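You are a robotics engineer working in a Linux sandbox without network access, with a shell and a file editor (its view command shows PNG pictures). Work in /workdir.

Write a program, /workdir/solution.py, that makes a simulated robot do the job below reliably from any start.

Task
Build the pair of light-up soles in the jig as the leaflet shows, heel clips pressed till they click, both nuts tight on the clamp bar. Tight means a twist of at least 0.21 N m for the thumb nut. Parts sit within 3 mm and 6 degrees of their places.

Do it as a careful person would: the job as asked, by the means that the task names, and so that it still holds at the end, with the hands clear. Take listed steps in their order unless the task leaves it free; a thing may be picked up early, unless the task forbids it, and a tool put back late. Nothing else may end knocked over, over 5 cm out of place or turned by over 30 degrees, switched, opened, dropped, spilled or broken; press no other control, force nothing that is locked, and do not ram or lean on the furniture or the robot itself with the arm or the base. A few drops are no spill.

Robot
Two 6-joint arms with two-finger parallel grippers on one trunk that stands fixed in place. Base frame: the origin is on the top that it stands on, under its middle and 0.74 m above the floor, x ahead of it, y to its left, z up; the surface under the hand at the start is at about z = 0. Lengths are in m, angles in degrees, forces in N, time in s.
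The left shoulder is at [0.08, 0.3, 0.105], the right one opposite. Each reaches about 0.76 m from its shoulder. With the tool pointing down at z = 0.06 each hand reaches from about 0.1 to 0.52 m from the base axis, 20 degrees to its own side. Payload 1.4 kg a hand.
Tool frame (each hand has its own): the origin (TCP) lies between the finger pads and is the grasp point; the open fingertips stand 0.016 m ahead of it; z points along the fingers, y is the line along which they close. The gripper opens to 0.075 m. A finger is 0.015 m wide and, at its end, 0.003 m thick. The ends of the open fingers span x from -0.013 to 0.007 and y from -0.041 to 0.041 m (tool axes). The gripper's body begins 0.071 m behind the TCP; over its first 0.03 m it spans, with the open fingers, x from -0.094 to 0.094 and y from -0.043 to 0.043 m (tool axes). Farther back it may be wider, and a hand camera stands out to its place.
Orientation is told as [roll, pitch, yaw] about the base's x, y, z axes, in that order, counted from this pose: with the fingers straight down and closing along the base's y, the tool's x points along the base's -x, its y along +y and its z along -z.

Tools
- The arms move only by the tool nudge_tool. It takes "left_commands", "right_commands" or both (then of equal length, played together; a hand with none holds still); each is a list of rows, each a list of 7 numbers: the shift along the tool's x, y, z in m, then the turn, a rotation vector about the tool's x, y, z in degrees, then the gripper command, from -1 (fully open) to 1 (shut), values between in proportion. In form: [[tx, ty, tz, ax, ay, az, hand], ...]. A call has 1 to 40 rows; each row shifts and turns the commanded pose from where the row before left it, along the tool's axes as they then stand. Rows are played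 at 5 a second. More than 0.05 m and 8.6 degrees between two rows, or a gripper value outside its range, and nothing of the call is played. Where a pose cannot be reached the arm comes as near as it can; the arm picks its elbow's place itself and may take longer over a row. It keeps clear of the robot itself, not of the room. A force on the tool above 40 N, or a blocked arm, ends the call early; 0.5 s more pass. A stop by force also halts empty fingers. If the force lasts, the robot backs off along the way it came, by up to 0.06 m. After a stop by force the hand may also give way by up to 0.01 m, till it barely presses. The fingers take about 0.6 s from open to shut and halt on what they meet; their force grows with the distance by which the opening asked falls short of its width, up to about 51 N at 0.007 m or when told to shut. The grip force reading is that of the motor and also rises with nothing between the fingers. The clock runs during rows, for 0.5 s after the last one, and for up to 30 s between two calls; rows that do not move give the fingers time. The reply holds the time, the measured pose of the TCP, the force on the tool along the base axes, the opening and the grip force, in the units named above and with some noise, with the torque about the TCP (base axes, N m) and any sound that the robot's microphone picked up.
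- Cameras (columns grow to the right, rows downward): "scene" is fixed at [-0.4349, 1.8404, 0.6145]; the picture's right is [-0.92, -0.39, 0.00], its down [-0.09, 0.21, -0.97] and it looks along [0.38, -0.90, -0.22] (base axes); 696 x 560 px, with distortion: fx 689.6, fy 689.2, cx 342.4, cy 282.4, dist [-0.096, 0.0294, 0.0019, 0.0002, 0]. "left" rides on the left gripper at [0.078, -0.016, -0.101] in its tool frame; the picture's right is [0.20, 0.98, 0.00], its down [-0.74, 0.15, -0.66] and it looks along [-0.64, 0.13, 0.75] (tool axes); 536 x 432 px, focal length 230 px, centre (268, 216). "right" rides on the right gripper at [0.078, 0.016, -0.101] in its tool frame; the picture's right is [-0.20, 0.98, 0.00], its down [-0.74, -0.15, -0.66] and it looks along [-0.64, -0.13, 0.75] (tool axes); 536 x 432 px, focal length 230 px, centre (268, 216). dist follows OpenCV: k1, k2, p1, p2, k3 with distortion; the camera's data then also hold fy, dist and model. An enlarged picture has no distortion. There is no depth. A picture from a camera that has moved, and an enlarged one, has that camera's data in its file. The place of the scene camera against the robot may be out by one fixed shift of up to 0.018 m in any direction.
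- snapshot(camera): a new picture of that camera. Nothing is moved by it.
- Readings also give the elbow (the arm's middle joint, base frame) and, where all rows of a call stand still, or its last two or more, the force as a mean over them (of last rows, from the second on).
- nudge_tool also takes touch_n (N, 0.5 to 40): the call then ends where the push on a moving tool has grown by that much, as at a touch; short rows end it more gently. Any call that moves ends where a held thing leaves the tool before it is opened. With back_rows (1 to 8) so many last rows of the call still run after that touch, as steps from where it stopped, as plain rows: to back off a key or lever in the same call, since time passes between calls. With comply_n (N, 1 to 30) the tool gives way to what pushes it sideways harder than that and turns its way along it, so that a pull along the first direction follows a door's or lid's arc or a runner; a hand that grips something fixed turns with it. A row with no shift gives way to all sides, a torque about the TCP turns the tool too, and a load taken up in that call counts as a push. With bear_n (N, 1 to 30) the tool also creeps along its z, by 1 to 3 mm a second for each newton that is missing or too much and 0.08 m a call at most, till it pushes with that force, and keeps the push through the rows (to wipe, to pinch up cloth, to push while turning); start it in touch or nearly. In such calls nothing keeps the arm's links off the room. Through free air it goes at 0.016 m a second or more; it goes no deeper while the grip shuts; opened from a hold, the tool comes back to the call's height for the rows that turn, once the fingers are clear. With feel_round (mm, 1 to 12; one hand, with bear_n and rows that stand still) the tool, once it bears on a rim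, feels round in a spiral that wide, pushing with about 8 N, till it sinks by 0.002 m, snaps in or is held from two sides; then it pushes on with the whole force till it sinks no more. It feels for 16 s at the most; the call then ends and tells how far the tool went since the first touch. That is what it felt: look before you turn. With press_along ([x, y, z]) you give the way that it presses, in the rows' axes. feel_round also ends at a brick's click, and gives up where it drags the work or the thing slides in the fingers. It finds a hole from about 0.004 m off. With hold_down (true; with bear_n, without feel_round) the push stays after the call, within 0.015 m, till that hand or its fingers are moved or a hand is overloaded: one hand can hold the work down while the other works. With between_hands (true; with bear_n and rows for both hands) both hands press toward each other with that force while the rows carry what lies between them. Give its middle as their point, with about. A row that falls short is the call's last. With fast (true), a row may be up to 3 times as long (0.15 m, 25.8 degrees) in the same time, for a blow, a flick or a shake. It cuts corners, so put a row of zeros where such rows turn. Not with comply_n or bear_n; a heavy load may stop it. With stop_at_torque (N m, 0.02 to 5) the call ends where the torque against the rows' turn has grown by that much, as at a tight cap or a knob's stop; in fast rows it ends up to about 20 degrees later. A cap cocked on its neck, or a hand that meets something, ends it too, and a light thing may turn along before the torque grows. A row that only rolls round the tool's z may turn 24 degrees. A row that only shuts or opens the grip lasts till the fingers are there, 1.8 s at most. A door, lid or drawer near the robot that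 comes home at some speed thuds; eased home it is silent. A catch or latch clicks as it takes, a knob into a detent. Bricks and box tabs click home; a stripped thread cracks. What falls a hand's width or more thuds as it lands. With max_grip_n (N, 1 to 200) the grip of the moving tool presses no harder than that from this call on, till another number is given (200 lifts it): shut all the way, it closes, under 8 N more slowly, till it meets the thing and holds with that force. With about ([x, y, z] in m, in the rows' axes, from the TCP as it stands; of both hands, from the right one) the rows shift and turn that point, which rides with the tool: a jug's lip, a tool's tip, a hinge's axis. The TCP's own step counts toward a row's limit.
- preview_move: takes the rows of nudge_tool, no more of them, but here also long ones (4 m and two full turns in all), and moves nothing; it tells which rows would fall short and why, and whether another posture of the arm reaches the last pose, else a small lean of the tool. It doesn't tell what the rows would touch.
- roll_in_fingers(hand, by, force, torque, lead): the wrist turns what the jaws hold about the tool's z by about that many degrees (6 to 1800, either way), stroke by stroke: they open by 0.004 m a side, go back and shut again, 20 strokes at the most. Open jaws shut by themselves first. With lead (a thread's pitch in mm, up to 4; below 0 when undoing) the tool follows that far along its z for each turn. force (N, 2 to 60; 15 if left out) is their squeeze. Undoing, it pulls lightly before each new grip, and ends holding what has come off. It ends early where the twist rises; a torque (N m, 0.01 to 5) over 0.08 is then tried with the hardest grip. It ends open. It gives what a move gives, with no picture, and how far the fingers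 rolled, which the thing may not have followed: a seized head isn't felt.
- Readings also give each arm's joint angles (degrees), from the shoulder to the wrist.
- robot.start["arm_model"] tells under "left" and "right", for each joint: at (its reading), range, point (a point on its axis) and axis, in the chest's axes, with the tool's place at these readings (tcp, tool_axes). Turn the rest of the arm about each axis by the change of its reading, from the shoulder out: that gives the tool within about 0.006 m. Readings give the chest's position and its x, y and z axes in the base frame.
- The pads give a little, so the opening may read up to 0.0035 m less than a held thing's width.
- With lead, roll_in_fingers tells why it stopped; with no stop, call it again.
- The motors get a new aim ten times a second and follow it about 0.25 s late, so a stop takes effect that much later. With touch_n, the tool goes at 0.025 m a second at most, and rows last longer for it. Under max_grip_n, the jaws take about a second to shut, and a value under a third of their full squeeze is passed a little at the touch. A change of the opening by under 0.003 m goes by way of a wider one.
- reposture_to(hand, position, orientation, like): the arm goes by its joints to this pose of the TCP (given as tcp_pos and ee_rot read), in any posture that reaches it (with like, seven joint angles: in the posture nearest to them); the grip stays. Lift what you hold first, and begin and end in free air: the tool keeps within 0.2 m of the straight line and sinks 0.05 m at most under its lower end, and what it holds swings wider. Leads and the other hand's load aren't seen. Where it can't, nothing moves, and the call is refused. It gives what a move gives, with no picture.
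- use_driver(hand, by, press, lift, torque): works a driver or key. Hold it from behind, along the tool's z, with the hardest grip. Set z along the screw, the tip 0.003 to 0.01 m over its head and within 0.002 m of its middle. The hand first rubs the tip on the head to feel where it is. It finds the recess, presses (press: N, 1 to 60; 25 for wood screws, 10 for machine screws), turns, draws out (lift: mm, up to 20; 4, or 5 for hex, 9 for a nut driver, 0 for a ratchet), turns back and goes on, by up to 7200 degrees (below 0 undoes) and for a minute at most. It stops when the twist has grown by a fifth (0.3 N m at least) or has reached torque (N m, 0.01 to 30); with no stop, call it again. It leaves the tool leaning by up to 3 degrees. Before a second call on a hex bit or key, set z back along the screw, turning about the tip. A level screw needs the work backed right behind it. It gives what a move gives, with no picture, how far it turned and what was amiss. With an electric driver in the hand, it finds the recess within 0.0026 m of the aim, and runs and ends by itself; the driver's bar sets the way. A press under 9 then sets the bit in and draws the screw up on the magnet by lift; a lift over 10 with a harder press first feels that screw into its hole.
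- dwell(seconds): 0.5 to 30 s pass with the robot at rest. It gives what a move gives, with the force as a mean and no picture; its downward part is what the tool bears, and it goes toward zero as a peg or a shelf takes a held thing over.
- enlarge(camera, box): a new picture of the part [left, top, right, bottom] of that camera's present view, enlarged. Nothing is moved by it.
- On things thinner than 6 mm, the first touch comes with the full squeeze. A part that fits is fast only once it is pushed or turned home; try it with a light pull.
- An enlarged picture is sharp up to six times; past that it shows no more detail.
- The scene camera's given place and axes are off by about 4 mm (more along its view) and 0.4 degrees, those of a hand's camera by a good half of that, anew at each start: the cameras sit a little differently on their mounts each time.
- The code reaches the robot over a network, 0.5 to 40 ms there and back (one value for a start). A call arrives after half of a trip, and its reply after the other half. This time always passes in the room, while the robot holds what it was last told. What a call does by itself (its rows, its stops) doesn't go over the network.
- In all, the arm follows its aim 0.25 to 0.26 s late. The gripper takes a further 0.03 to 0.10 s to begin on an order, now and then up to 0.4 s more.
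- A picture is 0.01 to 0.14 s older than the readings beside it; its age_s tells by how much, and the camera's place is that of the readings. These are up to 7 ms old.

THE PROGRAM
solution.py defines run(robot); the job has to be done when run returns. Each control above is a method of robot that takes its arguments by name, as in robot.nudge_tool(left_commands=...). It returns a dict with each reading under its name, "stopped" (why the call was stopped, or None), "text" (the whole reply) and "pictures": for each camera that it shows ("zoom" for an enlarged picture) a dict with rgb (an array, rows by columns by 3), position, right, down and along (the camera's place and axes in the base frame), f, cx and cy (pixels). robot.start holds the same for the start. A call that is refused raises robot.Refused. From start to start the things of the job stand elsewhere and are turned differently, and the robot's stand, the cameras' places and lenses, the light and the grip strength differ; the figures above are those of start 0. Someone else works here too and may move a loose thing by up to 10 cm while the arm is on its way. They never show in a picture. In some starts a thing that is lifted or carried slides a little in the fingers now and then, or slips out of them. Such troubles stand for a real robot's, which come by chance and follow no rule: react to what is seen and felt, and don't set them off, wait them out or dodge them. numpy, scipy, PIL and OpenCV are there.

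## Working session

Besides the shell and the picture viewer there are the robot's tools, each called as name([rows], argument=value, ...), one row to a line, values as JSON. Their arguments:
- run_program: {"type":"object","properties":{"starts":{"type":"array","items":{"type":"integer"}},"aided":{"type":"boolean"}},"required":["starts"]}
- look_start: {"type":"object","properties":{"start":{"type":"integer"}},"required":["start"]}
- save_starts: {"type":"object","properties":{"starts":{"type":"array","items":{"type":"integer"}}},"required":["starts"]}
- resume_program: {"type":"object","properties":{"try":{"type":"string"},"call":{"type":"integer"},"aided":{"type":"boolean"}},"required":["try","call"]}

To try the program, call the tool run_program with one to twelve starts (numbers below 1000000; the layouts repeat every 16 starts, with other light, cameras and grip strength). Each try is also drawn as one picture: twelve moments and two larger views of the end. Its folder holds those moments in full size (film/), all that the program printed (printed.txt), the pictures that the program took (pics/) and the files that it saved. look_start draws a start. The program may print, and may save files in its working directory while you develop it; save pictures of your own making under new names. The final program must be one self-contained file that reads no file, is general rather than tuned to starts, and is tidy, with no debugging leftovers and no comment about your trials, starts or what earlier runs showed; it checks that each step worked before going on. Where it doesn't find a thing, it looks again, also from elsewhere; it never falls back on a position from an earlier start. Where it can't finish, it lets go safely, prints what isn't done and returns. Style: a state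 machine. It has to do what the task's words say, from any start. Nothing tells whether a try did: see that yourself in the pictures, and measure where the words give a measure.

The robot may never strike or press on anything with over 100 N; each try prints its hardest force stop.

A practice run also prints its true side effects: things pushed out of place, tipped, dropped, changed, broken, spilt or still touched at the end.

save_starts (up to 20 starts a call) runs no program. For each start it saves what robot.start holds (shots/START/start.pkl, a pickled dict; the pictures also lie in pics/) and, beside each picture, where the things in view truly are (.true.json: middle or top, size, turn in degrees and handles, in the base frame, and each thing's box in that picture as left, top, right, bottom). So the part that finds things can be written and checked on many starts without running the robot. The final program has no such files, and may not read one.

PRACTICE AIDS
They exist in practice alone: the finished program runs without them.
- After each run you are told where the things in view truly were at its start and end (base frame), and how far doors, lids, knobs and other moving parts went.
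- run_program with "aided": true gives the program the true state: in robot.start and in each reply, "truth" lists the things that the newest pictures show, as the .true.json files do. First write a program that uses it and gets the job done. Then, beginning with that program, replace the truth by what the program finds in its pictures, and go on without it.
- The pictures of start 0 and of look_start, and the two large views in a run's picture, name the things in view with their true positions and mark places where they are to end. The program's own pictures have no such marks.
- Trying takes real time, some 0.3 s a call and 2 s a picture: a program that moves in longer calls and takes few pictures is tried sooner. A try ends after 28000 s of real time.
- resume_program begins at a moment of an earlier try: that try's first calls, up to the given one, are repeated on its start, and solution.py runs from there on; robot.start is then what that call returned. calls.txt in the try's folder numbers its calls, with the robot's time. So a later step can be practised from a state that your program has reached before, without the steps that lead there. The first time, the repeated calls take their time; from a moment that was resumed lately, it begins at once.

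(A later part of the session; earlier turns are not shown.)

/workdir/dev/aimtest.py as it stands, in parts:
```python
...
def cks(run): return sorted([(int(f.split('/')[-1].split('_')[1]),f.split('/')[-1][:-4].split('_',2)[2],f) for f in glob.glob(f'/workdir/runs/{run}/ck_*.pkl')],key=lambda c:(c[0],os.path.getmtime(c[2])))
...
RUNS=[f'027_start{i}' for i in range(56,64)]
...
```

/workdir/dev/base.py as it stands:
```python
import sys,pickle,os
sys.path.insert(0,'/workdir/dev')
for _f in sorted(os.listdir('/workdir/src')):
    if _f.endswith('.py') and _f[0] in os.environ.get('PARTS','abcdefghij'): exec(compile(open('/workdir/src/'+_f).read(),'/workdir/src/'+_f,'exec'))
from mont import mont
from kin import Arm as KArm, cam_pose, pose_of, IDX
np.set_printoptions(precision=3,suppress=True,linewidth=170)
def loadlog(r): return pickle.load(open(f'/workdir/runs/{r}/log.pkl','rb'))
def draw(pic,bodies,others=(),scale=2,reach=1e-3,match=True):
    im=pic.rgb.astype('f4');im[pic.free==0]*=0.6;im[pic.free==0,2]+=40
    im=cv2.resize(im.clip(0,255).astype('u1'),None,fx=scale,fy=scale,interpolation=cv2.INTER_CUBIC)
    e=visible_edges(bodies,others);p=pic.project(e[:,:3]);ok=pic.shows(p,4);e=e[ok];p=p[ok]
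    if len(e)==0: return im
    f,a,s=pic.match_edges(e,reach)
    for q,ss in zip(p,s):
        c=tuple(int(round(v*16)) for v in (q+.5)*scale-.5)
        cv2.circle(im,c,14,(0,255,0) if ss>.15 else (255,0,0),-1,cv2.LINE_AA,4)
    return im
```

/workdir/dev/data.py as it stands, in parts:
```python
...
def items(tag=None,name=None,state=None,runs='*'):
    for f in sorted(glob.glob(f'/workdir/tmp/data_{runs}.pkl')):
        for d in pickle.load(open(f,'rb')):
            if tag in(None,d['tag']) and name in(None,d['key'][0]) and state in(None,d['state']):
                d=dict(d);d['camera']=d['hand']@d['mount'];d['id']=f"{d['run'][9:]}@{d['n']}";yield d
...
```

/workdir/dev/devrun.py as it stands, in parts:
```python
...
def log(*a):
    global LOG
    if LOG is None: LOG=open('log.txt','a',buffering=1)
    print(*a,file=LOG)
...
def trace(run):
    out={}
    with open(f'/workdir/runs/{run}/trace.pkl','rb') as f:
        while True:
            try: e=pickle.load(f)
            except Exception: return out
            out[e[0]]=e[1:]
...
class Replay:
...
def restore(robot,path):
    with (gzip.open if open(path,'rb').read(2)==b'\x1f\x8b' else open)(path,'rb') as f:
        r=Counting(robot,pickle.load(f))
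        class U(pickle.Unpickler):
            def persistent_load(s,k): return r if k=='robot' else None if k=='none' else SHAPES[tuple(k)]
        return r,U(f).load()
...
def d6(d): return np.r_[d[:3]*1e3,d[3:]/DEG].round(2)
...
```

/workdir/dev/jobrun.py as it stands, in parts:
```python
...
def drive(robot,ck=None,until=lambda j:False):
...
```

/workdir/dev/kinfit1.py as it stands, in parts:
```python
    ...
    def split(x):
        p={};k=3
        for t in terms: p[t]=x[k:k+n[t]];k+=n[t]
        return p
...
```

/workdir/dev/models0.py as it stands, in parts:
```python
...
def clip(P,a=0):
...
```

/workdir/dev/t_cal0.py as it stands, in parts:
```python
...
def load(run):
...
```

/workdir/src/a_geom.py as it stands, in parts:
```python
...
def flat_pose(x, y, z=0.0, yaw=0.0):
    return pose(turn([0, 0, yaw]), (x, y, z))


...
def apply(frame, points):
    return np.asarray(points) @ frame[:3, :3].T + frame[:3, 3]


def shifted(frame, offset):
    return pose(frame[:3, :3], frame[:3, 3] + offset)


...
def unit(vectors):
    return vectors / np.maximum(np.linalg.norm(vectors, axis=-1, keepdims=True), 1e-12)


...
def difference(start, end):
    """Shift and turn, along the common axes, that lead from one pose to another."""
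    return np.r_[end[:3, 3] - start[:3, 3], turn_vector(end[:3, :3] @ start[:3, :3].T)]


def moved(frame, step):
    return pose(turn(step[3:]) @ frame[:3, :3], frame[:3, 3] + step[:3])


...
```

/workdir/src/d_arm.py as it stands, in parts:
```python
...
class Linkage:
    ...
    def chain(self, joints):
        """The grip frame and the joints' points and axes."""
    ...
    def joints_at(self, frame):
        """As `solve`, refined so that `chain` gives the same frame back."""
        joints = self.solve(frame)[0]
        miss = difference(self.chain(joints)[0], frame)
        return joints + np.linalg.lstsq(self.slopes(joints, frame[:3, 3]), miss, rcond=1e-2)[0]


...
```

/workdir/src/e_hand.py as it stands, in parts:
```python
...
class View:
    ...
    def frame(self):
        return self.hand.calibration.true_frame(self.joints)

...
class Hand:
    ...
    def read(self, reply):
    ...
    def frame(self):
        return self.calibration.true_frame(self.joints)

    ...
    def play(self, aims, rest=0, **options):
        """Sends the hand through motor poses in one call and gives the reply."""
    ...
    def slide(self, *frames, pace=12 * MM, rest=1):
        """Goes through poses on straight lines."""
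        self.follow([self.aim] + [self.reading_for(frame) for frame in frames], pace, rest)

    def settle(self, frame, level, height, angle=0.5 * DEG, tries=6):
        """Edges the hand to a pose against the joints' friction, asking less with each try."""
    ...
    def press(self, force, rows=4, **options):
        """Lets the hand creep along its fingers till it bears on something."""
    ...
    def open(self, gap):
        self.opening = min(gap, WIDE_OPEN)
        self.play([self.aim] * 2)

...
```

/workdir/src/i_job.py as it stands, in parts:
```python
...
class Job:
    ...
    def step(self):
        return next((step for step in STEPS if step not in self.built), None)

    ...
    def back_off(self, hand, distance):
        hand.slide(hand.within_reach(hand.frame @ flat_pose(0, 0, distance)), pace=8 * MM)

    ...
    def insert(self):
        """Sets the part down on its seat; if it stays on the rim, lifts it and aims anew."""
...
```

```bash
cd /workdir; for r in 64 65 66 67; do echo "## $r"; grep "^RES" runs/028_start$r/log.txt | sed -E 's/ +/ /g; s/thumb //; s/gel //' | cut -c5-165; done
```

```text
## 64
pad [2, 0] feel4 [1.526 0.532 6.11 ] [1.526 0.532 6.11 ] [1.527 0.402 6.03 ] 4s 
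pad [2, 0] sp4 [1.309 0.091 6.32 ] [1.309 0.091 6.32 ] [1.449 0.159 6.28 ] 3s 
pad [2, 0] sp2 [1.637 0.597 6.56 ] [1.637 0.597 6.56 ] [1.747 0.708 6.56 ] 3s 
pad [-2, 0] feel4 [-2.384 0.378 11.02 ] [-0.368 2.028 11.06 ] [-0.255 2.129 11.17 ] 20s the right tool went since the first touch: [-0.0007, 0.0003, 0.0001]
pad [-2, 0] sp4 [-2.608 -0.324 10.47 ] [-2.809 -0.278 10.69 ] [-3.429 -0.5 10.59 ] 10s 
pad [-2, 0] sp2 [-1.654 -1.07 10.67 ] [-3.458 -2.966 10.88 ] [-2.945 -2.647 10.67 ] 10s 
pad [0, 2] feel4 [-0.53 1.687 11.25 ] [ 0.571 2.165 11.69 ] [ 0.679 2.396 11.57 ] 19s the right tool went since the first touch: [-0.0004, -0.0001, 0.0005]
pad [0, 2] sp4 [-0.669 1.797 10.75 ] [-1.271 1.119 11.08 ] [-1.271 1.229 11.08 ] 10s 
pad [0, 2] sp2 [-0.346 2.349 11.35 ] [-1.291 1.849 11.67 ] [-1.291 1.949 11.57 ] 10s 
pad [-1.5, -1.5] feel4 [-2.04 -1.741 11.12 ] [-0.472 -0.487 10.9 ] [-0.377 -0.373 10.92 ] 20s the right tool went since the first touch: [-0.0006, -0.0001, 0.000
pad [-1.5, -1.5] sp4 [-1.786 -2.759 11.07 ] [-2.431 -2.999 11.07 ] [-2.631 -3.009 10.97 ] 10s 
pad [-1.5, -1.5] sp2 [-0.319 -1.5 10.42 ] [-0.789 -2.47 10.81 ] [-0.889 -2.47 10.62 ] 10s 
nut [2, 0] feel4 [ 2.769 -0.69 7.15 ] [ 2.769 -0.69 7.15 ] [ 2.163 -0.859 6.85 ] 7s 
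nut [2, 0] sp4 [ 1.586 -2.403 8.33 ] [ 1.586 -2.403 8.33 ] [ 1.586 -2.403 8.13 ] 7s 
nut [2, 0] sp2 [ 2.06 -2.649 9.94 ] [ 2.06 -2.649 9.94 ] [ 1.285 -2.113 10.07 ] 7s 
nut [-2, 0] feel4 [-1.142 -1.771 10.93 ] [-1.142 -1.771 10.93 ] [-0.757 -1.625 10.77 ] 7s 
nut [-2, 0] sp4 [-1.088 -1.645 12.52 ] [ 0.151 8.646 15.49 ] [ 0.009 6.325 14.5 ] 13s 
nut [-2, 0] sp2 [-1.323 -0.903 14.06 ] [-1.096 -1.091 14.09 ] [-1.246 -1.083 13.89 ] 11s 
nut [0, 2] feel4 [-0.665 1.784 12.73 ] [-1.733 1.1 12.4 ] [-1.39 1.096 12.39 ] 20s the right tool went since the first touch: [0.0004, -0.0002, -0.0001]
nut [0, 2] sp4 [ 0.314 2.249 12.07 ] [-0.293 1.989 11.55 ] [ 0.214 1.882 11.54 ] 10s 
nut [0, 2] sp2 [ 1.144 1.428 11.55 ] [ 0.309 1.237 11.21 ] [ 0.459 1.23 11.11 ] 10s 
nut [-1.5, -1.5] feel4 [-1.777 -1.106 10.76 ] [-1.777 -1.106 10.76 ] [-1.983 -1.313 10.45 ] 4s 
nut [-1.5, -1.5] sp4 [-1.524 -1.2 10.51 ] [-1.524 -1.2 10.51 ] [-2.04 -1.223 10.22 ] 3s 
nut [-1.5, -1.5] sp2 [-1.662 -0.068 9.84 ] [-1.662 -0.068 9.84 ] [-2.1 -0.091 9.71 ] 3s 
nut [1.5, 1.5] feel4 [ 2.006 1.807 15.8 ] [ 2.437 1.115 15.55 ] [ 2.473 1.142 15.78 ] 20s the right tool went since the first touch: [-0.0001, -0.0006, 0.0]
nut [1.5, 1.5] sp4 [ 1.87 1.631 15.74 ] [ 1.892 2.108 15.74 ] [ 1.851 1.801 15.71 ] 10s 
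nut [1.5, 1.5] sp2 [ 2.721 1.624 16.11 ] [ 2.502 2.311 16.28 ] [ 2.513 1.897 16.08 ] 10s 
nut [0, -2] feel4 [ 1.532 -2.11 15.5 ] [ 1.897 -2.518 15.37 ] [ 1.786 -1.792 15.57 ] 19s the right tool went since the first touch: [-0.0001, -0.0004, 0.0]
nut [0, -2] sp4 [ 0.731 -2.087 15.95 ] [ 0.755 -1.87 16.05 ] [ 0.759 -1.555 16.05 ] 10s 
nut [0, -2] sp2 [ 0.504 -2.084 15.62 ] [ 0.442 -1.507 15.64 ] [ 0.374 -1.407 15.67 ] 10s 
## 65
pad [2, 0] feel4 [ 1.599 0.081 11.82 ] [ 1.98 -0.838 11.43 ] [ 1.79 -0.84 11.23] 19s the left tool went since the first touch: [0.0008, -0.0002, -0.0003]
pad [2, 0] sp4 [ 2.401 -0.89 11.43 ] [ 1.545 -2.304 11.1 ] [ 1.46 -2.402 11.1 ] 10s 
pad [2, 0] sp2 [ 1.756 -0.478 11.5 ] [ 1.062 -3.009 11.68 ] [ 0.964 -3.21 11.48 ] 10s 
pad [-2, 0] feel4 [-2.677 -0.325 11.61 ] [-0.284 1.919 7.44 ] [-0.344 1.869 7.53 ] 19s the left tool went since the first touch: [-0.0026, 0.0026, -0.0039]
pad [-2, 0] sp4 [-1.782 0.28 11.96 ] [-1.85 -1.127 11.84 ] [-1.929 -1.168 11.63 ] 10s 
pad [-2, 0] sp2 [-1.194 -2.373 12.15 ] [-0.953 -2.772 12.27 ] [-0.953 -2.802 12.06 ] 10s 
pad [0, 2] feel4 [0.635 2.105 7.77 ] [0.635 2.105 7.77 ] [0.341 2.073 7.77 ] 3s 
pad [0, 2] sp4 [0.297 1.391 7.86 ] [0.297 1.391 7.86 ] [-0.042 1.28 7.66 ] 3s 
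pad [0, 2] sp2 [0.598 1.431 7.83 ] [0.598 1.431 7.83 ] [0.698 1.401 7.73 ] 3s 
pad [-1.5, -1.5] feel4 [-1.68 -2.243 12.03 ] [-2.089 -2.381 12.04 ] [-2.008 -2.561 12.04 ] 19s the left tool went since the first touch: [-0.0002, -0.0004, 0.000
pad [-1.5, -1.5] sp4 [-1.052 -3.293 12.04 ] [-1.075 -4.029 12.02 ] [-1.075 -4.129 12.02 ] 10s 
pad [-1.5, -1.5] sp2 [-0.887 -3.215 12.08 ] [-1.72 -4.278 12.19 ] [-1.72 -4.278 12.09 ] 10s 
nut [2, 0] feel4 [ 2.7 0.137 15.81 ] [ 2.54 0.462 15.48 ] [ 2.554 0.483 15.69 ] 19s the left tool went since the first touch: [-0.0003, 0.0003, 0.0]
nut [2, 0] sp4 [ 2.805 -0.011 16.01 ] [ 2.794 0.189 15.92 ] [ 2.7 0.538 16.01 ] 10s 
nut [2, 0] sp2 [ 4.138 -0.088 16.3 ] [ 4.099 -0.148 16.32 ] [ 4.007 -0.241 16.22 ] 10s 
nut [-2, 0] feel4 [-1.278 0.077 8.7 ] [-1.278 0.077 8.7 ] [-1.174 0.358 8.6 ] 4s 
nut [-2, 0] sp4 [-1.403 0.129 8.7 ] [-1.403 0.129 8.7 ] [-1.403 0.129 8.7 ] 4s 
nut [-2, 0] sp2 [-0.623 -0.495 16.46 ] [-1.401 0.276 8.94 ] [-1.365 0.272 8.74 ] 10s 
nut [0, 2] feel4 [-0.453 2.182 16.38 ] [-0.331 1.966 16.09 ] [-0.147 1.229 16.38 ] 20s the left tool went since the first touch: [-0.0001, -0.0004, 0.0]
nut [0, 2] sp4 [ 1.064 1.821 16.59 ] [ 1.047 1.967 16.6 ] [ 1.047 1.967 16.6 ] 10s 
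nut [0, 2] sp2 [ 0.097 1.747 16.1 ] [ 0.053 1.68 16.21 ] [ 0.093 2.08 15.91 ] 10s 
nut [-1.5, -1.5] feel4 [-1.534 -0.066 8.89 ] [-1.534 -0.066 8.89 ] [-1.534 -0.066 8.89 ] 4s 
nut [-1.5, -1.5] sp4 [ 0.348 -1.588 16.56 ] [ 0.261 -0.482 16.27 ] [ 0.192 -0.672 16.27 ] 10s 
nut [-1.5, -1.5] sp2 [-1.184 -1.304 16.32 ] [-1.23 -1.225 16.32 ] [-1.258 -1.32 16.12 ] 10s 
nut [1.5, 1.5] feel4 [ 3.299 1.339 15.89 ] [ 3.023 0.324 15.58 ] [ 2.983 -0.014 15.68 ] 19s the left tool went since the first touch: [-0.0003, 0.0001, 0.0]
nut [1.5, 1.5] sp4 [ 1.944 0.596 15.61 ] [ 1.851 0.429 15.34 ] [ 1.832 0.654 15.34 ] 10s 
nut [1.5, 1.5] sp2 [ 2.542 1.039 15.78 ] [ 2.455 1.332 15.7 ] [ 2.462 1.077 15.6 ] 10s 
nut [0, -2] feel4 [ 0.574 -2.314 15.82 ] [ 0.481 -2.509 15.23 ] [ 0.526 -1.918 15.24 ] 20s the left tool went since the first touch: [-0.0003, 0.0002, 0.0]
nut [0, -2] sp4 [-0.278 -1.101 8.15 ] [-0.278 -1.101 8.15 ] [-0.288 -1.237 8.15 ] 4s 
nut [0, -2] sp2 [-0.331 -1.383 8.09 ] [-0.331 -1.383 8.09 ] [-0.212 -1.196 7.99 ] 4s 
## 66
pad [2, 0] feel4 [ 3.006 1.689 12.02 ] [ 3.682 1.633 11.9 ] [ 3.681 1.533 11.9 ] 20s the left tool went since the first touch: [-0.0001, -0.0017, 0.0005]
pad [2, 0] sp4 [ 2.299 1.133 11.78 ] [ 1.016 1.802 11.89 ] [ 1.015 1.902 11.89 ] 10s 
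pad [2, 0] sp2 [ 2.23 0.259 11.7 ] [ 1.671 0.768 12.07 ] [ 1.771 0.768 11.97 ] 10s 
pad [-2, 0] feel4 [-1.471 -0.253 5.7 ] [-1.471 -0.253 5.7 ] [-1.501 -0.253 5.69 ] 4s 
pad [-2, 0] sp4 [-2.216 1.217 11.46 ] [-4.223 3.342 11.2 ] [-4.222 3.442 11.1 ] 10s 
pad [-2, 0] sp2 [-1.66 0.002 5.84 ] [-1.66 0.002 5.84 ] [-1.56 0.002 5.84 ] 4s 
pad [0, 2] feel4 [ 0.266 2.229 11.56 ] [ 1.246 2.206 11.49 ] [ 1.133 2.459 11.43 ] 20s the left tool went since the first touch: [-0.0003, -0.0006, 0.0003]
pad [0, 2] sp4 [ 0.323 2.99 11.22 ] [-1.231 4.34 11.13 ] [-1.331 4.34 11.13 ] 10s 
pad [0, 2] sp2 [ 0.185 3.47 11.96 ] [-0.767 4.709 11.94 ] [-0.767 4.809 11.84 ] 10s 
pad [-1.5, -1.5] feel4 [-1.589 -0.802 5.72 ] [-1.589 -0.802 5.72 ] [-1.589 -0.762 5.73 ] 4s 
pad [-1.5, -1.5] sp4 [-1.791 -1.62 5.63 ] [-1.791 -1.62 5.63 ] [-1.791 -1.62 5.63 ] 4s 
pad [-1.5, -1.5] sp2 [-1.551 -1.018 5.42 ] [-1.551 -1.018 5.42 ] [-1.551 -1.088 5.43 ] 4s 
nut [2, 0] feel4 [ 2.73 -0.291 15.47 ] [ 2.722 0.428 15.23 ] [ 2.803 0.405 15.22 ] 20s the left tool went since the first touch: [-0.0002, -0.0003, 0.0]
nut [2, 0] sp4 [ 2.556 0.4 15.6 ] [ 2.524 0.946 15.56 ] [ 2.504 0.845 15.56 ] 10s 
nut [2, 0] sp2 [ 2.283 0.028 15.67 ] [ 1.713 -0.699 15.79 ] [ 1.713 -0.699 15.59 ] 10s 
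nut [-2, 0] feel4 [-1.777 -0.05 15.81 ] [-0.382 -0.944 8.76 ] [-0.029 -1.004 8.39 ] 17s stopped in row 3 (left hand): it sank and bears again, or is held from tw
nut [-2, 0] sp4 [-2.144 -0.066 15.75 ] [-2.189 0.221 15.5 ] [-2.269 0.342 15.5 ] 10s 
nut [-2, 0] sp2 [-0.131 -0.898 8.64 ] [-0.131 -0.898 8.64 ] [ 0.01 -0.716 8.54 ] 4s 
nut [0, 2] feel4 [ 0.231 1.936 16.06 ] [ 0.458 1.386 15.89 ] [ 0.372 1.603 15.87 ] 20s the left tool went since the first touch: [0.0, -0.0003, 0.0]
nut [0, 2] sp4 [ 0.462 2.773 16.18 ] [ 0.383 2.728 16.04 ] [ 0.351 2.634 16.04 ] 10s 
nut [0, 2] sp2 [ 0.09 2.335 15.98 ] [-0.049 2.316 15.98 ] [-0.053 2.316 15.88 ] 10s 
nut [-1.5, -1.5] feel4 [-1.348 -1.715 15.83 ] [-1.376 -0.09 8.53 ] [-0.992 0.059 8.16 ] 17s stopped in row 3 (left hand): it sank and bears again, or is held fro
nut [-1.5, -1.5] sp4 [-1.895 -1.254 15.54 ] [-1.967 -0.94 15.38 ] [-1.967 -0.94 15.38 ] 10s 
nut [-1.5, -1.5] sp2 [-0.316 -0.834 8.16 ] [-0.316 -0.834 8.16 ] [-0.187 -0.852 8.08 ] 4s 
nut [1.5, 1.5] feel4 [ 2.131 1.461 15.65 ] [ 2.289 0.066 15.44 ] [ 2.331 0.597 15.46 ] 20s the left tool went since the first touch: [-0.0003, -0.0007, 0.0]
nut [1.5, 1.5] sp4 [ 2.139 1.315 15.92 ] [ 2.129 1.428 15.9 ] [ 2.028 1.603 15.9 ] 10s 
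nut [1.5, 1.5] sp2 [ 1.577 1.118 15.42 ] [ 1.551 1.715 15.53 ] [ 1.564 1.481 15.33 ] 11s 
nut [0, -2] feel4 [ 0.624 -2.67 15.83 ] [ 1.116 -1.734 15.56 ] [ 1.046 -2.031 15.66 ] 20s the left tool went since the first touch: [-0.0003, -0.0005, -0.0001]
nut [0, -2] sp4 [-0.154 -1.73 16.13 ] [-1.156 -1.014 8.14 ] [-1.113 -1.102 8.14 ] 10s 
nut [0, -2] sp2 [ 0.378 -1.869 15.73 ] [ 0.312 -1.556 15.76 ] [ 0.24 -1.832 15.66 ] 10s 
## 67
pad [2, 0] feel4 [ 2.17 0.467 11.92 ] [ 0.798 2.176 11.2 ] [ 0.781 2.078 11.1 ] 20s the right tool went since the first touch: [-0.0007, -0.0001, -0.0005]
pad [2, 0] sp4 [ 1.956 -0.185 12.4 ] [ 1.351 0.414 11.53 ] [ 1.251 0.407 11.63 ] 10s 
pad [2, 0] sp2 [ 2.224 0.21 12. ] [ 2.128 0.687 11.72 ] [ 2.128 0.677 11.52 ] 10s 
pad [-2, 0] feel4 [-0.913 1.277 5.61 ] [-0.913 1.277 5.61 ] [-0.823 1.275 5.51 ] 4s 
pad [-2, 0] sp4 [-1.521 1.048 11.76 ] [-2.052 1.774 11.31 ] [-2.21 1.868 11.29 ] 11s 
pad [-2, 0] sp2 [-1.072 1.797 4.93 ] [-1.072 1.797 4.93 ] [-1.042 1.787 4.81 ] 4s 
pad [0, 2] feel4 [ 1.753 2.907 11.97 ] [ 0.643 3.098 11.19 ] [ 0.605 3.136 11.09 ] 20s the right tool went since the first touch: [-0.0012, -0.0005, -0.0004]
pad [0, 2] sp4 [ 0.776 2.798 11.71 ] [ 0.359 3.21 10.55 ] [ 0.343 3.02 10.75 ] 10s 
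pad [0, 2] sp2 [ 2.331 3.25 11.66 ] [ 1.44 2.997 12.01 ] [ 1.613 2.703 11.81 ] 10s 
pad [-1.5, -1.5] feel4 [-0.692 -0.514 5.52 ] [-0.692 -0.514 5.52 ] [-0.478 -0.83 5.41 ] 4s 
pad [-1.5, -1.5] sp4 [-0.432 -0.5 6.18 ] [-0.432 -0.5 6.18 ] [-0.388 -0.311 5.97 ] 3s 
pad [-1.5, -1.5] sp2 [-1.246 -1.07 12.17 ] [-1.955 -0.437 12.19 ] [-2.006 -0.465 11.94 ] 10s 
nut [2, 0] feel4 [ 1.639 -0.065 7.54 ] [ 1.639 -0.065 7.54 ] [1.648 0.067 7.54 ] 4s 
nut [2, 0] sp4 [ 2.567 0.677 14.99 ] [1.269 1.168 7.32 ] [1.188 0.621 7.15 ] 10s 
nut [2, 0] sp2 [ 3.3 0.022 15.1 ] [ 3.324 0.139 14.74 ] [ 3.245 0.075 14.75 ] 10s 
nut [-2, 0] feel4 [-1.894 0.234 15.45 ] [-1.612 -0.779 14.71 ] [-1.79 0.34 14.49] 21s the right tool went since the first touch: [-0.0004, 0.0003, 0.0]
nut [-2, 0] sp4 [-1.839 -0.076 15.28 ] [-1.787 0.933 14.75 ] [-1.867 0.869 14.65 ] 11s 
nut [-2, 0] sp2 [-1.421 0.018 15.56 ] [-1.392 1.421 15.27 ] [-1.468 0.818 14.94 ] 10s 
nut [0, 2] feel4 [1.476 0.744 7.87 ] [1.476 0.744 7.87 ] [1.476 0.744 7.67 ] 4s 
nut [0, 2] sp4 [ 1.557 2.401 15.42 ] [ 1.567 2.498 14.94 ] [ 1.495 2.846 14.95 ] 10s 
nut [0, 2] sp2 [1.457 2.407 8.33 ] [1.457 2.407 8.33 ] [1.457 2.407 8.33 ] 4s 
nut [-1.5, -1.5] feel4 [-0.599 -2.133 16.43 ] [-0.387 1.283 9.79 ] [0.124 1.307 9.2 ] 22s stopped in row 3 (right hand): it sank and bears again, or is held from
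nut [-1.5, -1.5] sp4 [-0.825 -0.679 16.23 ] [-0.961 -0.903 15.65 ] [-1.088 -0.743 15.65 ] 10s 
nut [-1.5, -1.5] sp2 [ 0.932 -0.104 8.63 ] [ 0.932 -0.104 8.63 ] [ 1.007 -0.309 8.51 ] 4s 
nut [1.5, 1.5] feel4 [ 1.135 1.15 16.25 ] [ 1.188 1.056 15.82 ] [ 1.028 0.652 16.01 ] 20s the right tool went since the first touch: [-0.0001, -0.0005, 0.0]
nut [1.5, 1.5] sp4 [ 2.889 1.706 16.01 ] [ 2.791 2.171 15.87 ] [ 2.749 2.076 15.88 ] 10s 
nut [1.5, 1.5] sp2 [ 1.625 0.863 15.7 ] [ 1.768 1.698 15.72 ] [ 1.754 1.605 15.72 ] 10s 
nut [0, -2] feel4 [ 1.691 -2.843 15.77 ] [ 1.779 -2.437 15.3 ] [ 1.825 -2.757 15.44 ] 20s the right tool went since the first touch: [-0.0001, -0.0003, 0.0]
nut [0, -2] sp4 [-0.028 -1.563 15.94 ] [-0.157 -1.758 15.68 ] [-0.123 -1.563 15.68 ] 10s 
nut [0, -2] sp2 [ 1.373 -2.274 15.82 ] [ 1.319 -1.243 15.69 ] [ 1.277 -1.43 15.59 ] 10s 
```

```bash
cd /workdir/dev; cat > an_drift.py <<'E'
from aimtest import *
from devrun import _unpack
def one(run):
    C=cks(run);tr=trace(run);out=[]
    for i,(n,state,f) in enumerate(C):
        if state!='insert': continue
        robot,job=restore(Replay.__new__(Replay),f) if 0 else restore(RP,f)
        hand=job.main;h=hand.name;hist=[];end=C[i+1][0] if i+1<len(C) else n;was=False
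        for k in range(n-2,end+1):
            call,kw,r=tr[k]
            if call!='nudge_tool': continue
            hand.read(r);hist.append((hand.frame,hand.joints.copy()))
            if 'bear_n' in kw and not was and len(hist)>2:
                a,b,c=[x[0] for x in hist[-3:]];rad=unit((b[:3,3]-hand.foot)*[1,1,0]);tan=np.cross(UP,rad)
                d=c[:3,3]-b[:3,3];p=b[:3,3]-a[:3,3]
                out.append((job.step[0],np.linalg.norm((b[:3,3]-hand.foot)[:2]),d@rad*1e3,d@tan*1e3,d[2]*1e3,p@rad*1e3,p@tan*1e3,p[2]*1e3,*((hist[-2][1]-hist[-3][1])/DEG),*((hist[-1][1]-hist[-2][1])/DEG)))
            was='bear_n' in kw
    return out
RP=Replay('028_start64')
R=sum([one(r) for r in RUNS+[f'028_start{i}' for i in range(64,68)]],[])
pickle.dump(R,open('/workdir/tmp/drift.pkl','wb'))
for name in ORDER:
    A=np.array([r[1:] for r in R if r[0]==name]);
    for lab,m in(('rim',A[:,3]>-4),('in',A[:,3]<=-4)):
        if m.sum()>1: print(name.ljust(13),lab,m.sum(),'drift',A[m,1:4].mean(0).round(2),'sd',A[m,1:4].std(0).round(2))
A=np.array([r[1:] for r in R if r[0] in('thumb nut','gel pad','arch shank')]);A=A[A[:,3]>-4]
print(np.corrcoef(A[:,:13].T)[1:3].round(2))
E
python3 an_drift.py
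```

```text
outsole       rim 102 drift [ 0.65  0.05 -2.08] sd [0.71 0.34 0.87]
outsole       in 72 drift [ 0.38  0.06 -7.63] sd [0.74 0.42 1.76]
midsole       rim 72 drift [ 0.78  0.11 -2.18] sd [0.74 0.4  0.95]
midsole       in 50 drift [ 0.49  0.14 -6.01] sd [0.82 0.46 1.89]
light module  in 16 drift [ 0.34  0.04 -7.51] sd [0.61 0.36 1.03]
gel pad       rim 18 drift [ 0.98  0.12 -2.18] sd [0.85 0.25 0.76]
gel pad       in 8 drift [ 0.74 -0.2  -6.84] sd [0.7  0.45 1.16]
arch shank    rim 6 drift [ 0.48  0.03 -2.17] sd [1.14 0.45 0.16]
arch shank    in 13 drift [ 0.37 -0.14 -6.66] sd [0.59 0.51 1.14]
heel clip     in 13 drift [-0.07  0.15 -7.75] sd [0.81 0.31 1.7 ]
insole        rim 4 drift [ 0.58  0.23 -3.36] sd [0.63 0.24 0.33]
insole        in 13 drift [ 0.47  0.02 -5.  ] sd [0.69 0.36 0.63]
clamp bar     rim 3 drift [ 0.93  0.18 -2.35] sd [0.94 0.27 0.73]
clamp bar     in 5 drift [ 0.49  0.15 -6.66] sd [0.48 0.35 1.47]
thumb nut     rim 15 drift [ 0.43  0.   -0.92] sd [0.66 0.29 1.07]
thumb nut     in 16 drift [ 0.12 -0.18 -6.62] sd [0.62 0.57 1.82]
[[ 0.01  1.    0.31 -0.2   0.32  0.02  0.35 -0.12  0.16 -0.44  0.27 -0.16 -0.09]
 [-0.05  0.31  1.   -0.09  0.    0.03 -0.01  0.07  0.23 -0.2   0.18 -0.01  0.11]]
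```

```bash
cd /workdir/dev; python3 - <<'E'
import pickle,numpy as np
np.set_printoptions(precision=2,suppress=True,linewidth=170)
R=pickle.load(open('/workdir/tmp/drift.pkl','rb'))
A=np.array([r[1:] for r in R]);A=A[A[:,3]>-4]
for lo,hi in((-99,-2),(-2,-.7),(-.7,.7),(.7,2),(2,99)):
    m=(A[:,6]>lo)&(A[:,6]<=hi);print('prev dz',lo,hi,m.sum(),A[m,1:3].mean(0),A[m,1:3].std(0))
for j in(1,2,3):
  for lo,hi in((-9,-.15),(-.15,.15),(.15,9)):
    m=(A[:,7+j]>lo)&(A[:,7+j]<=hi);print('joint',j+1,lo,hi,m.sum(),A[m,1:3].mean(0),A[m,1:3].std(0),A[m,13:19].mean(0),A[m,13:19].std(0))
for lo,hi in((0,.2),(.2,.25),(.25,.3),(.3,.5)):
    m=(A[:,0]>lo)&(A[:,0]<=hi);print('reach',lo,hi,m.sum(),A[m,1:3].mean(0),A[m,1:3].std(0))
E
```

```text
prev dz -99 -2 6 [0.44 0.09] [0.49 0.28]
prev dz -2 -0.7 25 [0.44 0.08] [0.62 0.25]
prev dz -0.7 0.7 147 [0.66 0.09] [0.72 0.38]
prev dz 0.7 2 41 [1.   0.05] [0.84 0.32]
prev dz 2 99 2 [ 1.72 -0.08] [0.8  0.22]
joint 2 -9 -0.15 48 [0.28 0.06] [0.52 0.35] [-0.   -0.08  0.46 -0.59 -0.01  0.01] [0.07 0.13 0.29 0.3  0.06 0.07]
joint 2 -0.15 0.15 157 [0.78 0.09] [0.77 0.37] [ 0.02 -0.13  0.65 -0.93 -0.    0.01] [0.08 0.46 0.66 0.59 0.07 0.09]
joint 2 0.15 9 16 [1.17 0.05] [0.65 0.28] [-0.01  0.06  0.47 -0.85 -0.02  0.02] [0.07 0.18 0.19 0.2  0.07 0.09]
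joint 3 -9 -0.15 33 [1.36 0.06] [0.57 0.31] [ 0.03 -0.02  0.56 -0.97  0.    0.03] [0.07 0.18 0.26 0.25 0.06 0.08]
joint 3 -0.15 0.15 129 [0.74 0.09] [0.76 0.39] [ 0.01 -0.11  0.62 -0.89 -0.01  0.  ] [0.08 0.43 0.6  0.55 0.07 0.09]
joint 3 0.15 9 59 [0.24 0.05] [0.47 0.3 ] [ 0.01 -0.13  0.56 -0.68 -0.    0.01] [0.06 0.42 0.64 0.58 0.05 0.06]
joint 4 -9 -0.15 55 [0.36 0.03] [0.54 0.32] [ 0.01 -0.08  0.53 -0.7   0.    0.01] [0.07 0.44 0.66 0.61 0.07 0.08]
joint 4 -0.15 0.15 133 [0.76 0.09] [0.79 0.37] [ 0.01 -0.12  0.64 -0.9  -0.01  0.  ] [0.08 0.42 0.59 0.54 0.06 0.08]
joint 4 0.15 9 33 [1.04 0.1 ] [0.69 0.35] [ 0.04 -0.07  0.55 -0.89 -0.02  0.02] [0.08 0.17 0.26 0.29 0.07 0.09]
reach 0 0.2 1 [-0.11  0.1 ] [0. 0.]
reach 0.2 0.25 19 [ 0.69 -0.04] [0.66 0.31]
reach 0.25 0.3 117 [0.69 0.13] [0.75 0.37]
reach 0.3 0.5 84 [0.73 0.03] [0.78 0.33]
```

```bash
cd /workdir/dev; cat > x_bob.py <<'E'
from jobrun import *
def bob(hand,frame,level,height,angle,tries,B,gain=1.0):
    errs=[]
    for k in range(tries):
        miss=difference(hand.frame,frame);errs.append(np.linalg.norm(miss[:2])*1e3)
        if k and np.linalg.norm(miss[:2])<level and abs(miss[2])<height and np.linalg.norm(miss[3:])<angle: break
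        aim=moved(hand.aim,gain*miss.clip(-ONE_STEP,ONE_STEP))
        q=hand.linkage.joints_at(aim)
        hand.play([hand.linkage.chain(q+s*B*DEG)[0] for s in(1,1,0.5)]+[aim],rest=1)
    return k,errs
def run(robot):
    job=drive(robot,until=lambda j:j.state=='choose');robot=job.robot;VERB[0]=0
    hand=job.main;job.use(hand);hand.opening=10*MM;rng=np.random.default_rng(1)
    jig=job.bench.jig
    for slot in(1,-1):
        base_=flat_pose(*apply(jig.frame,[0,slot*SLOT*MM,12*MM]),hand.facing if slot==0 else (0 if slot>0 else 60*DEG))
        job.go(hand,base_@flat_pose(0,0,20*MM));hand.slide(base_@flat_pose(0,0,4*MM));hand.press(3);z0=hand.frame[2,3];base_[2,3]=z0
        for i in range(8):
            for method,B in(('old',None),('bobA',np.array([.6,-.7,-1.4,1.6,1,1.2])),('bobB',np.array([0,-.5,-1.2,1.4,0,0])),('bobC',np.array([.9,-1,-2,2.4,1.5,1.8]))):
                hand.slide(shifted(hand.frame,5*MM*UP),pace=4*MM)
                goal=base_@flat_pose(*rng.uniform(-1.5,1.5,2)*MM,2*MM,rng.uniform(-.5,.5)*DEG);n0=robot.n
                errs=[]
                if B is None: hand.settle(goal,.4*MM,1.2*MM,.3*DEG)
                else: k,errs=bob(hand,goal,.4*MM,1.2*MM,.3*DEG,6,B)
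                n=robot.n-n0;a=difference(goal,hand.frame);hand.press(4);b=difference(goal,hand.frame)
                rad=unit((goal[:3,3]-hand.foot)*[1,1,0]);M=np.kron(np.eye(2),np.array([rad,np.cross(UP,rad),UP]))
                log('RES',method,n,*d6(M@a),*d6(M@b),'|',np.round(errs,1))
    job.back_off(hand,40*MM)
E
cat > ../solution.py <<'E'
import sys
sys.path.insert(0,'/workdir/dev')
from x_bob import run
E
```

```text
(no output)
```

run_program(starts=[64,65])

```text
start 64: the program ran to its end; ended at 788 s after 537 calls; force stops 0; side effects: none; picture: runs/029_start64/film.png
truly, at the start (base frame, m): lilac outsole middle [0.305, -0.354, 0.006], turned -86.0 degrees; white midsole middle [0.184, 0.166, 0.012], turned -92.0 degrees; light module middle [0.473, 0.02, 0.006], turned -175.0 degrees; arch shank middle [0.345, 0.146, 0.006], turned -118.0 degrees; gel pad middle [0.519, 0.146, 0.006], turned 153.0 degrees; pink insole middle [0.256, 0.271, 0.02], turned -98.0 degrees; lilac outsole middle [0.305, 0.054, 0.006], turned -93.0 degrees; white midsole middle [0.244, -0.461, 0.012], turned -93.0 degrees; arch shank middle [0.455, -0.421, 0.006], turned -66.0 degrees; gel pad middle [0.478, -0.483, 0.006], turned 105.0 degrees; pink insole middle [0.289, -0.556, 0.02], turned -90.0 degrees; clamp bar middle [0.476, -0.164, 0.006], turned -88.0 degrees; heel clip middle [0.617, 0.19, 0.01], turned -173.0 degrees; thumb nut middle [0.395, 0.238, 0.008], turned -64.0 degrees; heel clip middle [0.376, -0.463, 0.01], turned 93.0 degrees; thumb nut middle [0.474, -0.34, 0.008], turned -61.0 degrees
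truly, at the end (base frame, m): lilac outsole middle [0.305, -0.354, 0.006], turned -86.0 degrees; white midsole middle [0.184, 0.166, 0.012], turned -92.0 degrees; light module middle [0.473, 0.02, 0.006], turned -175.0 degrees; arch shank middle [0.345, 0.146, 0.006], turned -118.0 degrees; gel pad middle [0.519, 0.146, 0.006], turned 153.0 degrees; pink insole middle [0.256, 0.271, 0.02], turned -98.0 degrees; lilac outsole middle [0.305, 0.054, 0.006], turned -93.0 degrees; white midsole middle [0.244, -0.461, 0.012], turned -93.0 degrees; light module middle [0.423, -0.654, 0.006], turned 19.0 degrees; pink insole middle [0.289, -0.556, 0.02], turned -90.0 degrees; clamp bar middle [0.476, -0.164, 0.006], turned -88.0 degrees; heel clip middle [0.617, 0.19, 0.01], turned -173.0 degrees; thumb nut middle [0.395, 0.238, 0.008], turned -64.0 degrees; heel clip middle [0.376, -0.463, 0.01], turned 93.0 degrees; thumb nut middle [0.474, -0.34, 0.008], turned -61.0 degrees; insole rest middle [0.256, 0.27, 0.009], turned -98.0 degrees

start 65: the program ran to its end; ended at 744 s after 511 calls; force stops 0; side effects: none; picture: runs/029_start65/film.png
truly, at the start (base frame, m): lilac outsole middle [0.255, 0.046, 0.006], turned -86.0 degrees; white midsole middle [0.266, 0.561, 0.012], turned -86.0 degrees; light module middle [0.504, 0.498, 0.006], turned 60.0 degrees; arch shank middle [0.405, 0.551, 0.006], turned -102.0 degrees; gel pad middle [0.494, 0.755, 0.006], turned 21.0 degrees; pink insole middle [0.333, 0.658, 0.02], turned -87.0 degrees; lilac outsole middle [0.255, 0.454, 0.006], turned -93.0 degrees; white midsole middle [0.211, -0.061, 0.012], turned -99.0 degrees; light module middle [0.381, 0.077, 0.006], turned -158.0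 degrees; arch shank middle [0.401, 0.005, 0.006], turned -85.0 degrees; gel pad middle [0.42, 0.135, 0.006], turned -165.0 degrees; pink insole middle [0.191, -0.189, 0.02], turned -70.0 degrees; clamp bar middle [0.479, 0.09, 0.006], turned 92.0 degrees; heel clip middle [0.547, 0.659, 0.01], turned -70.0 degrees; thumb nut middle [0.426, 0.412, 0.008], turned -33.0 degrees; heel clip middle [0.346, -0.25, 0.01], turned 1.0 degrees
truly, at the end (base frame, m): lilac outsole middle [0.255, 0.046, 0.006], turned -86.0 degrees; white midsole middle [0.266, 0.561, 0.012], turned -86.0 degrees; light module middle [0.504, 0.498, 0.006], turned 60.0 degrees; arch shank middle [0.405, 0.551, 0.006], turned -102.0 degrees; pink insole middle [0.333, 0.658, 0.02], turned -87.0 degrees; lilac outsole middle [0.255, 0.454, 0.006], turned -93.0 degrees; white midsole middle [0.211, -0.061, 0.012], turned -99.0 degrees; light module middle [0.381, 0.077, 0.006], turned -158.0 degrees; arch shank middle [0.401, 0.005, 0.006], turned -85.0 degrees; gel pad middle [0.42, 0.135, 0.006], turned -165.0 degrees; pink insole middle [0.191, -0.189, 0.02], turned -70.0 degrees; clamp bar middle [0.479, 0.09, 0.006], turned 92.0 degrees; heel clip middle [0.547, 0.659, 0.01], turned -70.0 degrees; thumb nut middle [0.426, 0.412, 0.008], turned -33.0 degrees; heel clip middle [0.346, -0.25, 0.01], turned 1.0 degrees; insole rest middle [0.19, -0.188, 0.009], turned -70.0 degrees
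```

```bash
cd /workdir; cat > dev/an_bob.py <<'E'
import sys,numpy as np,collections
np.set_printoptions(precision=2,suppress=True,linewidth=170)
for r in sys.argv[1:]:
    G=collections.defaultdict(list)
    for l in open(f'/workdir/runs/{r}/log.txt'):
        if l.startswith('RES'): w=l.split('|')[0].split();G[w[1]].append([float(x) for x in w[2:]])
    for k,A in G.items():
        A=np.array(A);print(r,k,'calls %.1f'%A[:,0].mean(),'hover',A[:,[1,2,3,6]].mean(0),A[:,[1,2,3,6]].std(0),'land',A[:,[7,8,12]].mean(0),A[:,[7,8,12]].std(0),'tilt',A[:,10:12].mean(0))
E
python3 dev/an_bob.py 029_start64 029_start65; grep "RES bob[AC]" runs/029_start64/log.txt | cut -d'|' -f2 | head -16 | paste - - 
```

```text
029_start64 old calls 3.5 hover [ 0.06 -0.09 -0.43  0.03] [0.32 0.29 0.74 0.12] land [ 0.63 -0.02  0.  ] [0.73 0.36 0.08] tilt [ 0.05 -0.17]
029_start64 bobA calls 5.2 hover [ 0.11 -0.12 -0.03 -0.03] [0.77 0.66 0.87 0.18] land [-0.02 -0.22 -0.03] [0.62 0.72 0.15] tilt [-0.02 -0.07]
029_start64 bobB calls 3.9 hover [-0.07 -0.12 -0.03 -0.03] [0.46 0.22 0.72 0.11] land [-0.12 -0.13 -0.04] [0.53 0.38 0.1 ] tilt [-0.   -0.05]
029_start64 bobC calls 5.6 hover [ 0.1  -0.07  0.11  0.03] [1.22 0.48 0.89 0.17] land [ 0.03 -0.21  0.02] [1.05 0.55 0.17] tilt [ 0.05 -0.1 ]
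029_start65 old calls 2.9 hover [-0.05 -0.07  0.13 -0.  ] [0.34 0.18 0.58 0.11] land [ 0.9   0.02 -0.02] [1.03 0.26 0.13] tilt [-0.02 -0.32]
029_start65 bobA calls 4.6 hover [-0.05  0.02 -0.15  0.03] [0.34 0.3  0.59 0.11] land [0.2  0.08 0.  ] [0.6  0.33 0.09] tilt [ 0.   -0.17]
029_start65 bobB calls 3.9 hover [-0.06 -0.    0.15  0.03] [0.38 0.18 0.62 0.09] land [0.32 0.03 0.03] [0.52 0.22 0.11] tilt [-0.03 -0.18]
029_start65 bobC calls 5.1 hover [ 0.21 -0.14 -0.07 -0.04] [0.48 0.5  0.57 0.18] land [ 0.68 -0.12 -0.09] [0.6  0.48 0.16] tilt [-0.08 -0.11]
 [2.9 1.6 0.8 0.7 0.6 0.3]	 [2.3 0.5 0.7 0.5 1.3 0.9]
 [1.9 2.1 0.1 1.8 2.1 1.2]	 [1.4 0.5 0.5 0.5 0.9 0.4]
 [1.9 1.3 0.3]	 [2.  0.7 1.9 0.7 0.9 0.6]
 [0.8 1.3 1.3 0.8 1.6 1.4]	 [0.9 1.  0.9 1.1 2.4 1.6]
 [2.2 1.5 1.1 1.5 1.3 0.5]	 [4.  1.6 0.6 1.3 1.  0.5]
 [2.7 0.4 1.2 0.4 0.5 2.1]	 [2.8 0.9 0.3 1.3 0.9 1.5]
 [3.1 0.3 0.8 0.6 0.6 2.4]	 [1.8 1.3 0.7 1.6 1.8 1.8]
 [2.1 1.3 0. ]	 [1.6 0.5 0.3 0.5 1.5 1.1]
```

```bash
cd /workdir; grep -n "== fit ('thumb nut', 1)" runs/028_start64/log.txt | head -1 | cut -d: -f1 | xargs -I{} sed -n '{},$p' runs/028_start64/log.txt | sed -E 's/ +/ /g' | cut -c1-120 | grep "==\|gauge\|!!\|RES\|load" | head -44; grep "==\|!!" runs/028_start64/log.txt | sed -n "/thumb nut/,\$p" | cut -c1-100
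```

```text
== fit ('thumb nut', 1) [494] t=704 
 [497] load n=1 sup 1.00 seen 104 step [ 0.76 0.12 0.26 0.02 -0.1 0.02] 
 [497] gauge jig z1.5 sup 0.99 seen 1568 step [ 0.61 -0.16 -0.37 0.31 -0.13 0.03]
 [500] load n=1 sup 1.00 seen 104 step [-0.14 0.05 0.16 0.02 0.17 0.02] 
 [500] gauge jig z1.5 sup 0.98 seen 1513 step [ 0.08 0.11 0.1 -0.03 -0.01 0.01]
== insert ('thumb nut', 1) [500] t=712 
RES thumb nut [2, 0] feel4 [ 2.769 -0.69 7.15 ] [ 2.769 -0.69 7.15 ] [ 2.163 -0.859 6.85 ] 7s 
 [514] gauge jig z1.5 sup 0.97 seen 1406 step [-0.91 -0.72 1.09 -0.13 0.06 0.08]
RES thumb nut [2, 0] sp4 [ 1.586 -2.403 8.33 ] [ 1.586 -2.403 8.33 ] [ 1.586 -2.403 8.13 ] 7s 
 [531] gauge jig z1.5 sup 0.98 seen 1429 step [ 0.35 -0.95 -0.01 -0.02 -0.02 -0.13]
RES thumb nut [2, 0] sp2 [ 2.06 -2.649 9.94 ] [ 2.06 -2.649 9.94 ] [ 1.285 -2.113 10.07 ] 7s 
 [548] gauge jig z1.5 sup 0.98 seen 1440 step [-0.01 0.11 0.07 -0.04 0.02 -0.01]
RES thumb nut [-2, 0] feel4 [-1.142 -1.771 10.93 ] [-1.142 -1.771 10.93 ] [-0.757 -1.625 10.77 ] 7s 
 [565] gauge jig z1.5 sup 0.98 seen 1408 step [ 0.43 -0.54 -0.01 -0.13 -0.04 -0.05]
RES thumb nut [-2, 0] sp4 [-1.088 -1.645 12.52 ] [ 0.151 8.646 15.49 ] [ 0.009 6.325 14.5 ] 13s 
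 [583] gauge jig z1.5 sup 0.98 seen 1419 step [-0.15 2.01 -0.81 0.22 0.03 0.11]
RES thumb nut [-2, 0] sp2 [-1.323 -0.903 14.06 ] [-1.096 -1.091 14.09 ] [-1.246 -1.083 13.89 ] 11s 
 [595] gauge jig z1.5 sup 0.98 seen 1311 step [-0.65 1.77 0.07 0.08 -0.02 0.23]
RES thumb nut [0, 2] feel4 [-0.665 1.784 12.73 ] [-1.733 1.1 12.4 ] [-1.39 1.096 12.39 ] 20s the right tool went since t
 [610] gauge jig z1.5 sup 0.99 seen 1294 step [ 0.49 -0.89 -0.24 -0.07 -0.03 -0.05]
RES thumb nut [0, 2] sp4 [ 0.314 2.249 12.07 ] [-0.293 1.989 11.55 ] [ 0.214 1.882 11.54 ] 10s 
 [622] gauge jig z1.5 sup 0.99 seen 1285 step [ 0.12 -0.8 -0.13 0.03 0.08 -0.16]
RES thumb nut [0, 2] sp2 [ 1.144 1.428 11.55 ] [ 0.309 1.237 11.21 ] [ 0.459 1.23 11.11 ] 10s 
 [635] gauge jig z1.5 sup 0.99 seen 1259 step [ 0.35 0.03 -0. -0.01 -0.04 -0.02]
RES thumb nut [-1.5, -1.5] feel4 [-1.777 -1.106 10.76 ] [-1.777 -1.106 10.76 ] [-1.983 -1.313 10.45 ] 4s 
 [649] gauge jig z1.5 sup 1.00 seen 1277 step [-0.34 0.75 0.12 0.03 0.01 0.17]
RES thumb nut [-1.5, -1.5] sp4 [-1.524 -1.2 10.51 ] [-1.524 -1.2 10.51 ] [-2.04 -1.223 10.22 ] 3s 
 [660] gauge jig z1.5 sup 0.98 seen 1261 step [-0.38 -0.51 -0.04 0.02 0.03 -0.02]
RES thumb nut [-1.5, -1.5] sp2 [-1.662 -0.068 9.84 ] [-1.662 -0.068 9.84 ] [-2.1 -0.091 9.71 ] 3s 
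 [669] gauge jig z1.5 sup 0.96 seen 1232 step [-0.14 0.86 -0.04 0.02 0. 0.09]
== screw ('thumb nut', 1) [675] t=931 
== tighten ('thumb nut', 1) [812] t=1141 
== check ('thumb nut', 1) [839] t=1172 
 [841] gauge jig z1.5 sup 0.85 seen 1218 step [ 0.95 -0.28 0.17 -0.06 0.33 0.05]
 [841] gauge thumb nut z4 sup 0.99 seen 165 step [-0.49 0.65 1.01 -0.49 0.29 0.14]
 [841] gauge thumb nut z0.4 sup 0.99 seen 164 step [ 0.11 0.72 0.08 -0.01 -0. 0.04]
== choose ('thumb nut', -1) [841] t=1172 
== approach ('thumb nut', -1) [841] t=1172 right final thing [ 490.09 -336.8 0. 0. 0. 0.25] grasp [ 0. 0. 5.5 -0. -0. -1
== grip ('thumb nut', -1) [845] t=1182 
== fit ('thumb nut', -1) [850] t=1189 
 [853] load n=1 sup 0.99 seen 106 step [-0.71 0.26 -0.18 -0.1 0.4 -0. ] 
 [853] gauge jig z1.5 sup 0.91 seen 1641 step [-1.09 -0.13 0.36 -0.08 0.35 -0.25]
 [856] load n=1 sup 0.98 seen 108 step [-0. -0.01 -0.03 -0.07 0.06 -0. ] 
 [856] gauge jig z1.5 sup 0.89 seen 1500 step [ 0.9 -0.43 -0.24 -0.11 -0.08 -0.23]
== choose ('thumb nut', 1) [466] t=649 
== approach ('thumb nut', 1) [466] t=649 left [188. -76.   0.] thing [406.66 236.86   0.     0.     
== grip ('thumb nut', 1) [470] t=663 
== ferry ('thumb nut', 1) [477] t=672 
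== choose ('thumb nut', 1) [483] t=683 
== approach ('thumb nut', 1) [483] t=683 right final thing [188.77 -74.65   0.     0.     0.     0.1
== grip ('thumb nut', 1) [487] t=696 
== fit ('thumb nut', 1) [494] t=704 
== insert ('thumb nut', 1) [500] t=712 
== screw ('thumb nut', 1) [675] t=931 
== tighten ('thumb nut', 1) [812] t=1141 
== check ('thumb nut', 1) [839] t=1172 
== choose ('thumb nut', -1) [841] t=1172 
== approach ('thumb nut', -1) [841] t=1172 right final thing [ 490.09 -336.8     0.      0.      0. 
== grip ('thumb nut', -1) [845] t=1182 
== fit ('thumb nut', -1) [850] t=1189 
== insert ('thumb nut', -1) [856] t=1197 
== screw ('thumb nut', -1) [935] t=1328 
== tighten ('thumb nut', -1) [992] t=1452 
== check ('thumb nut', -1) [1014] t=1480 
== choose None [1016] t=1480 
== finish None [1016] t=1480 
!! Both soles are built and clamped.
```

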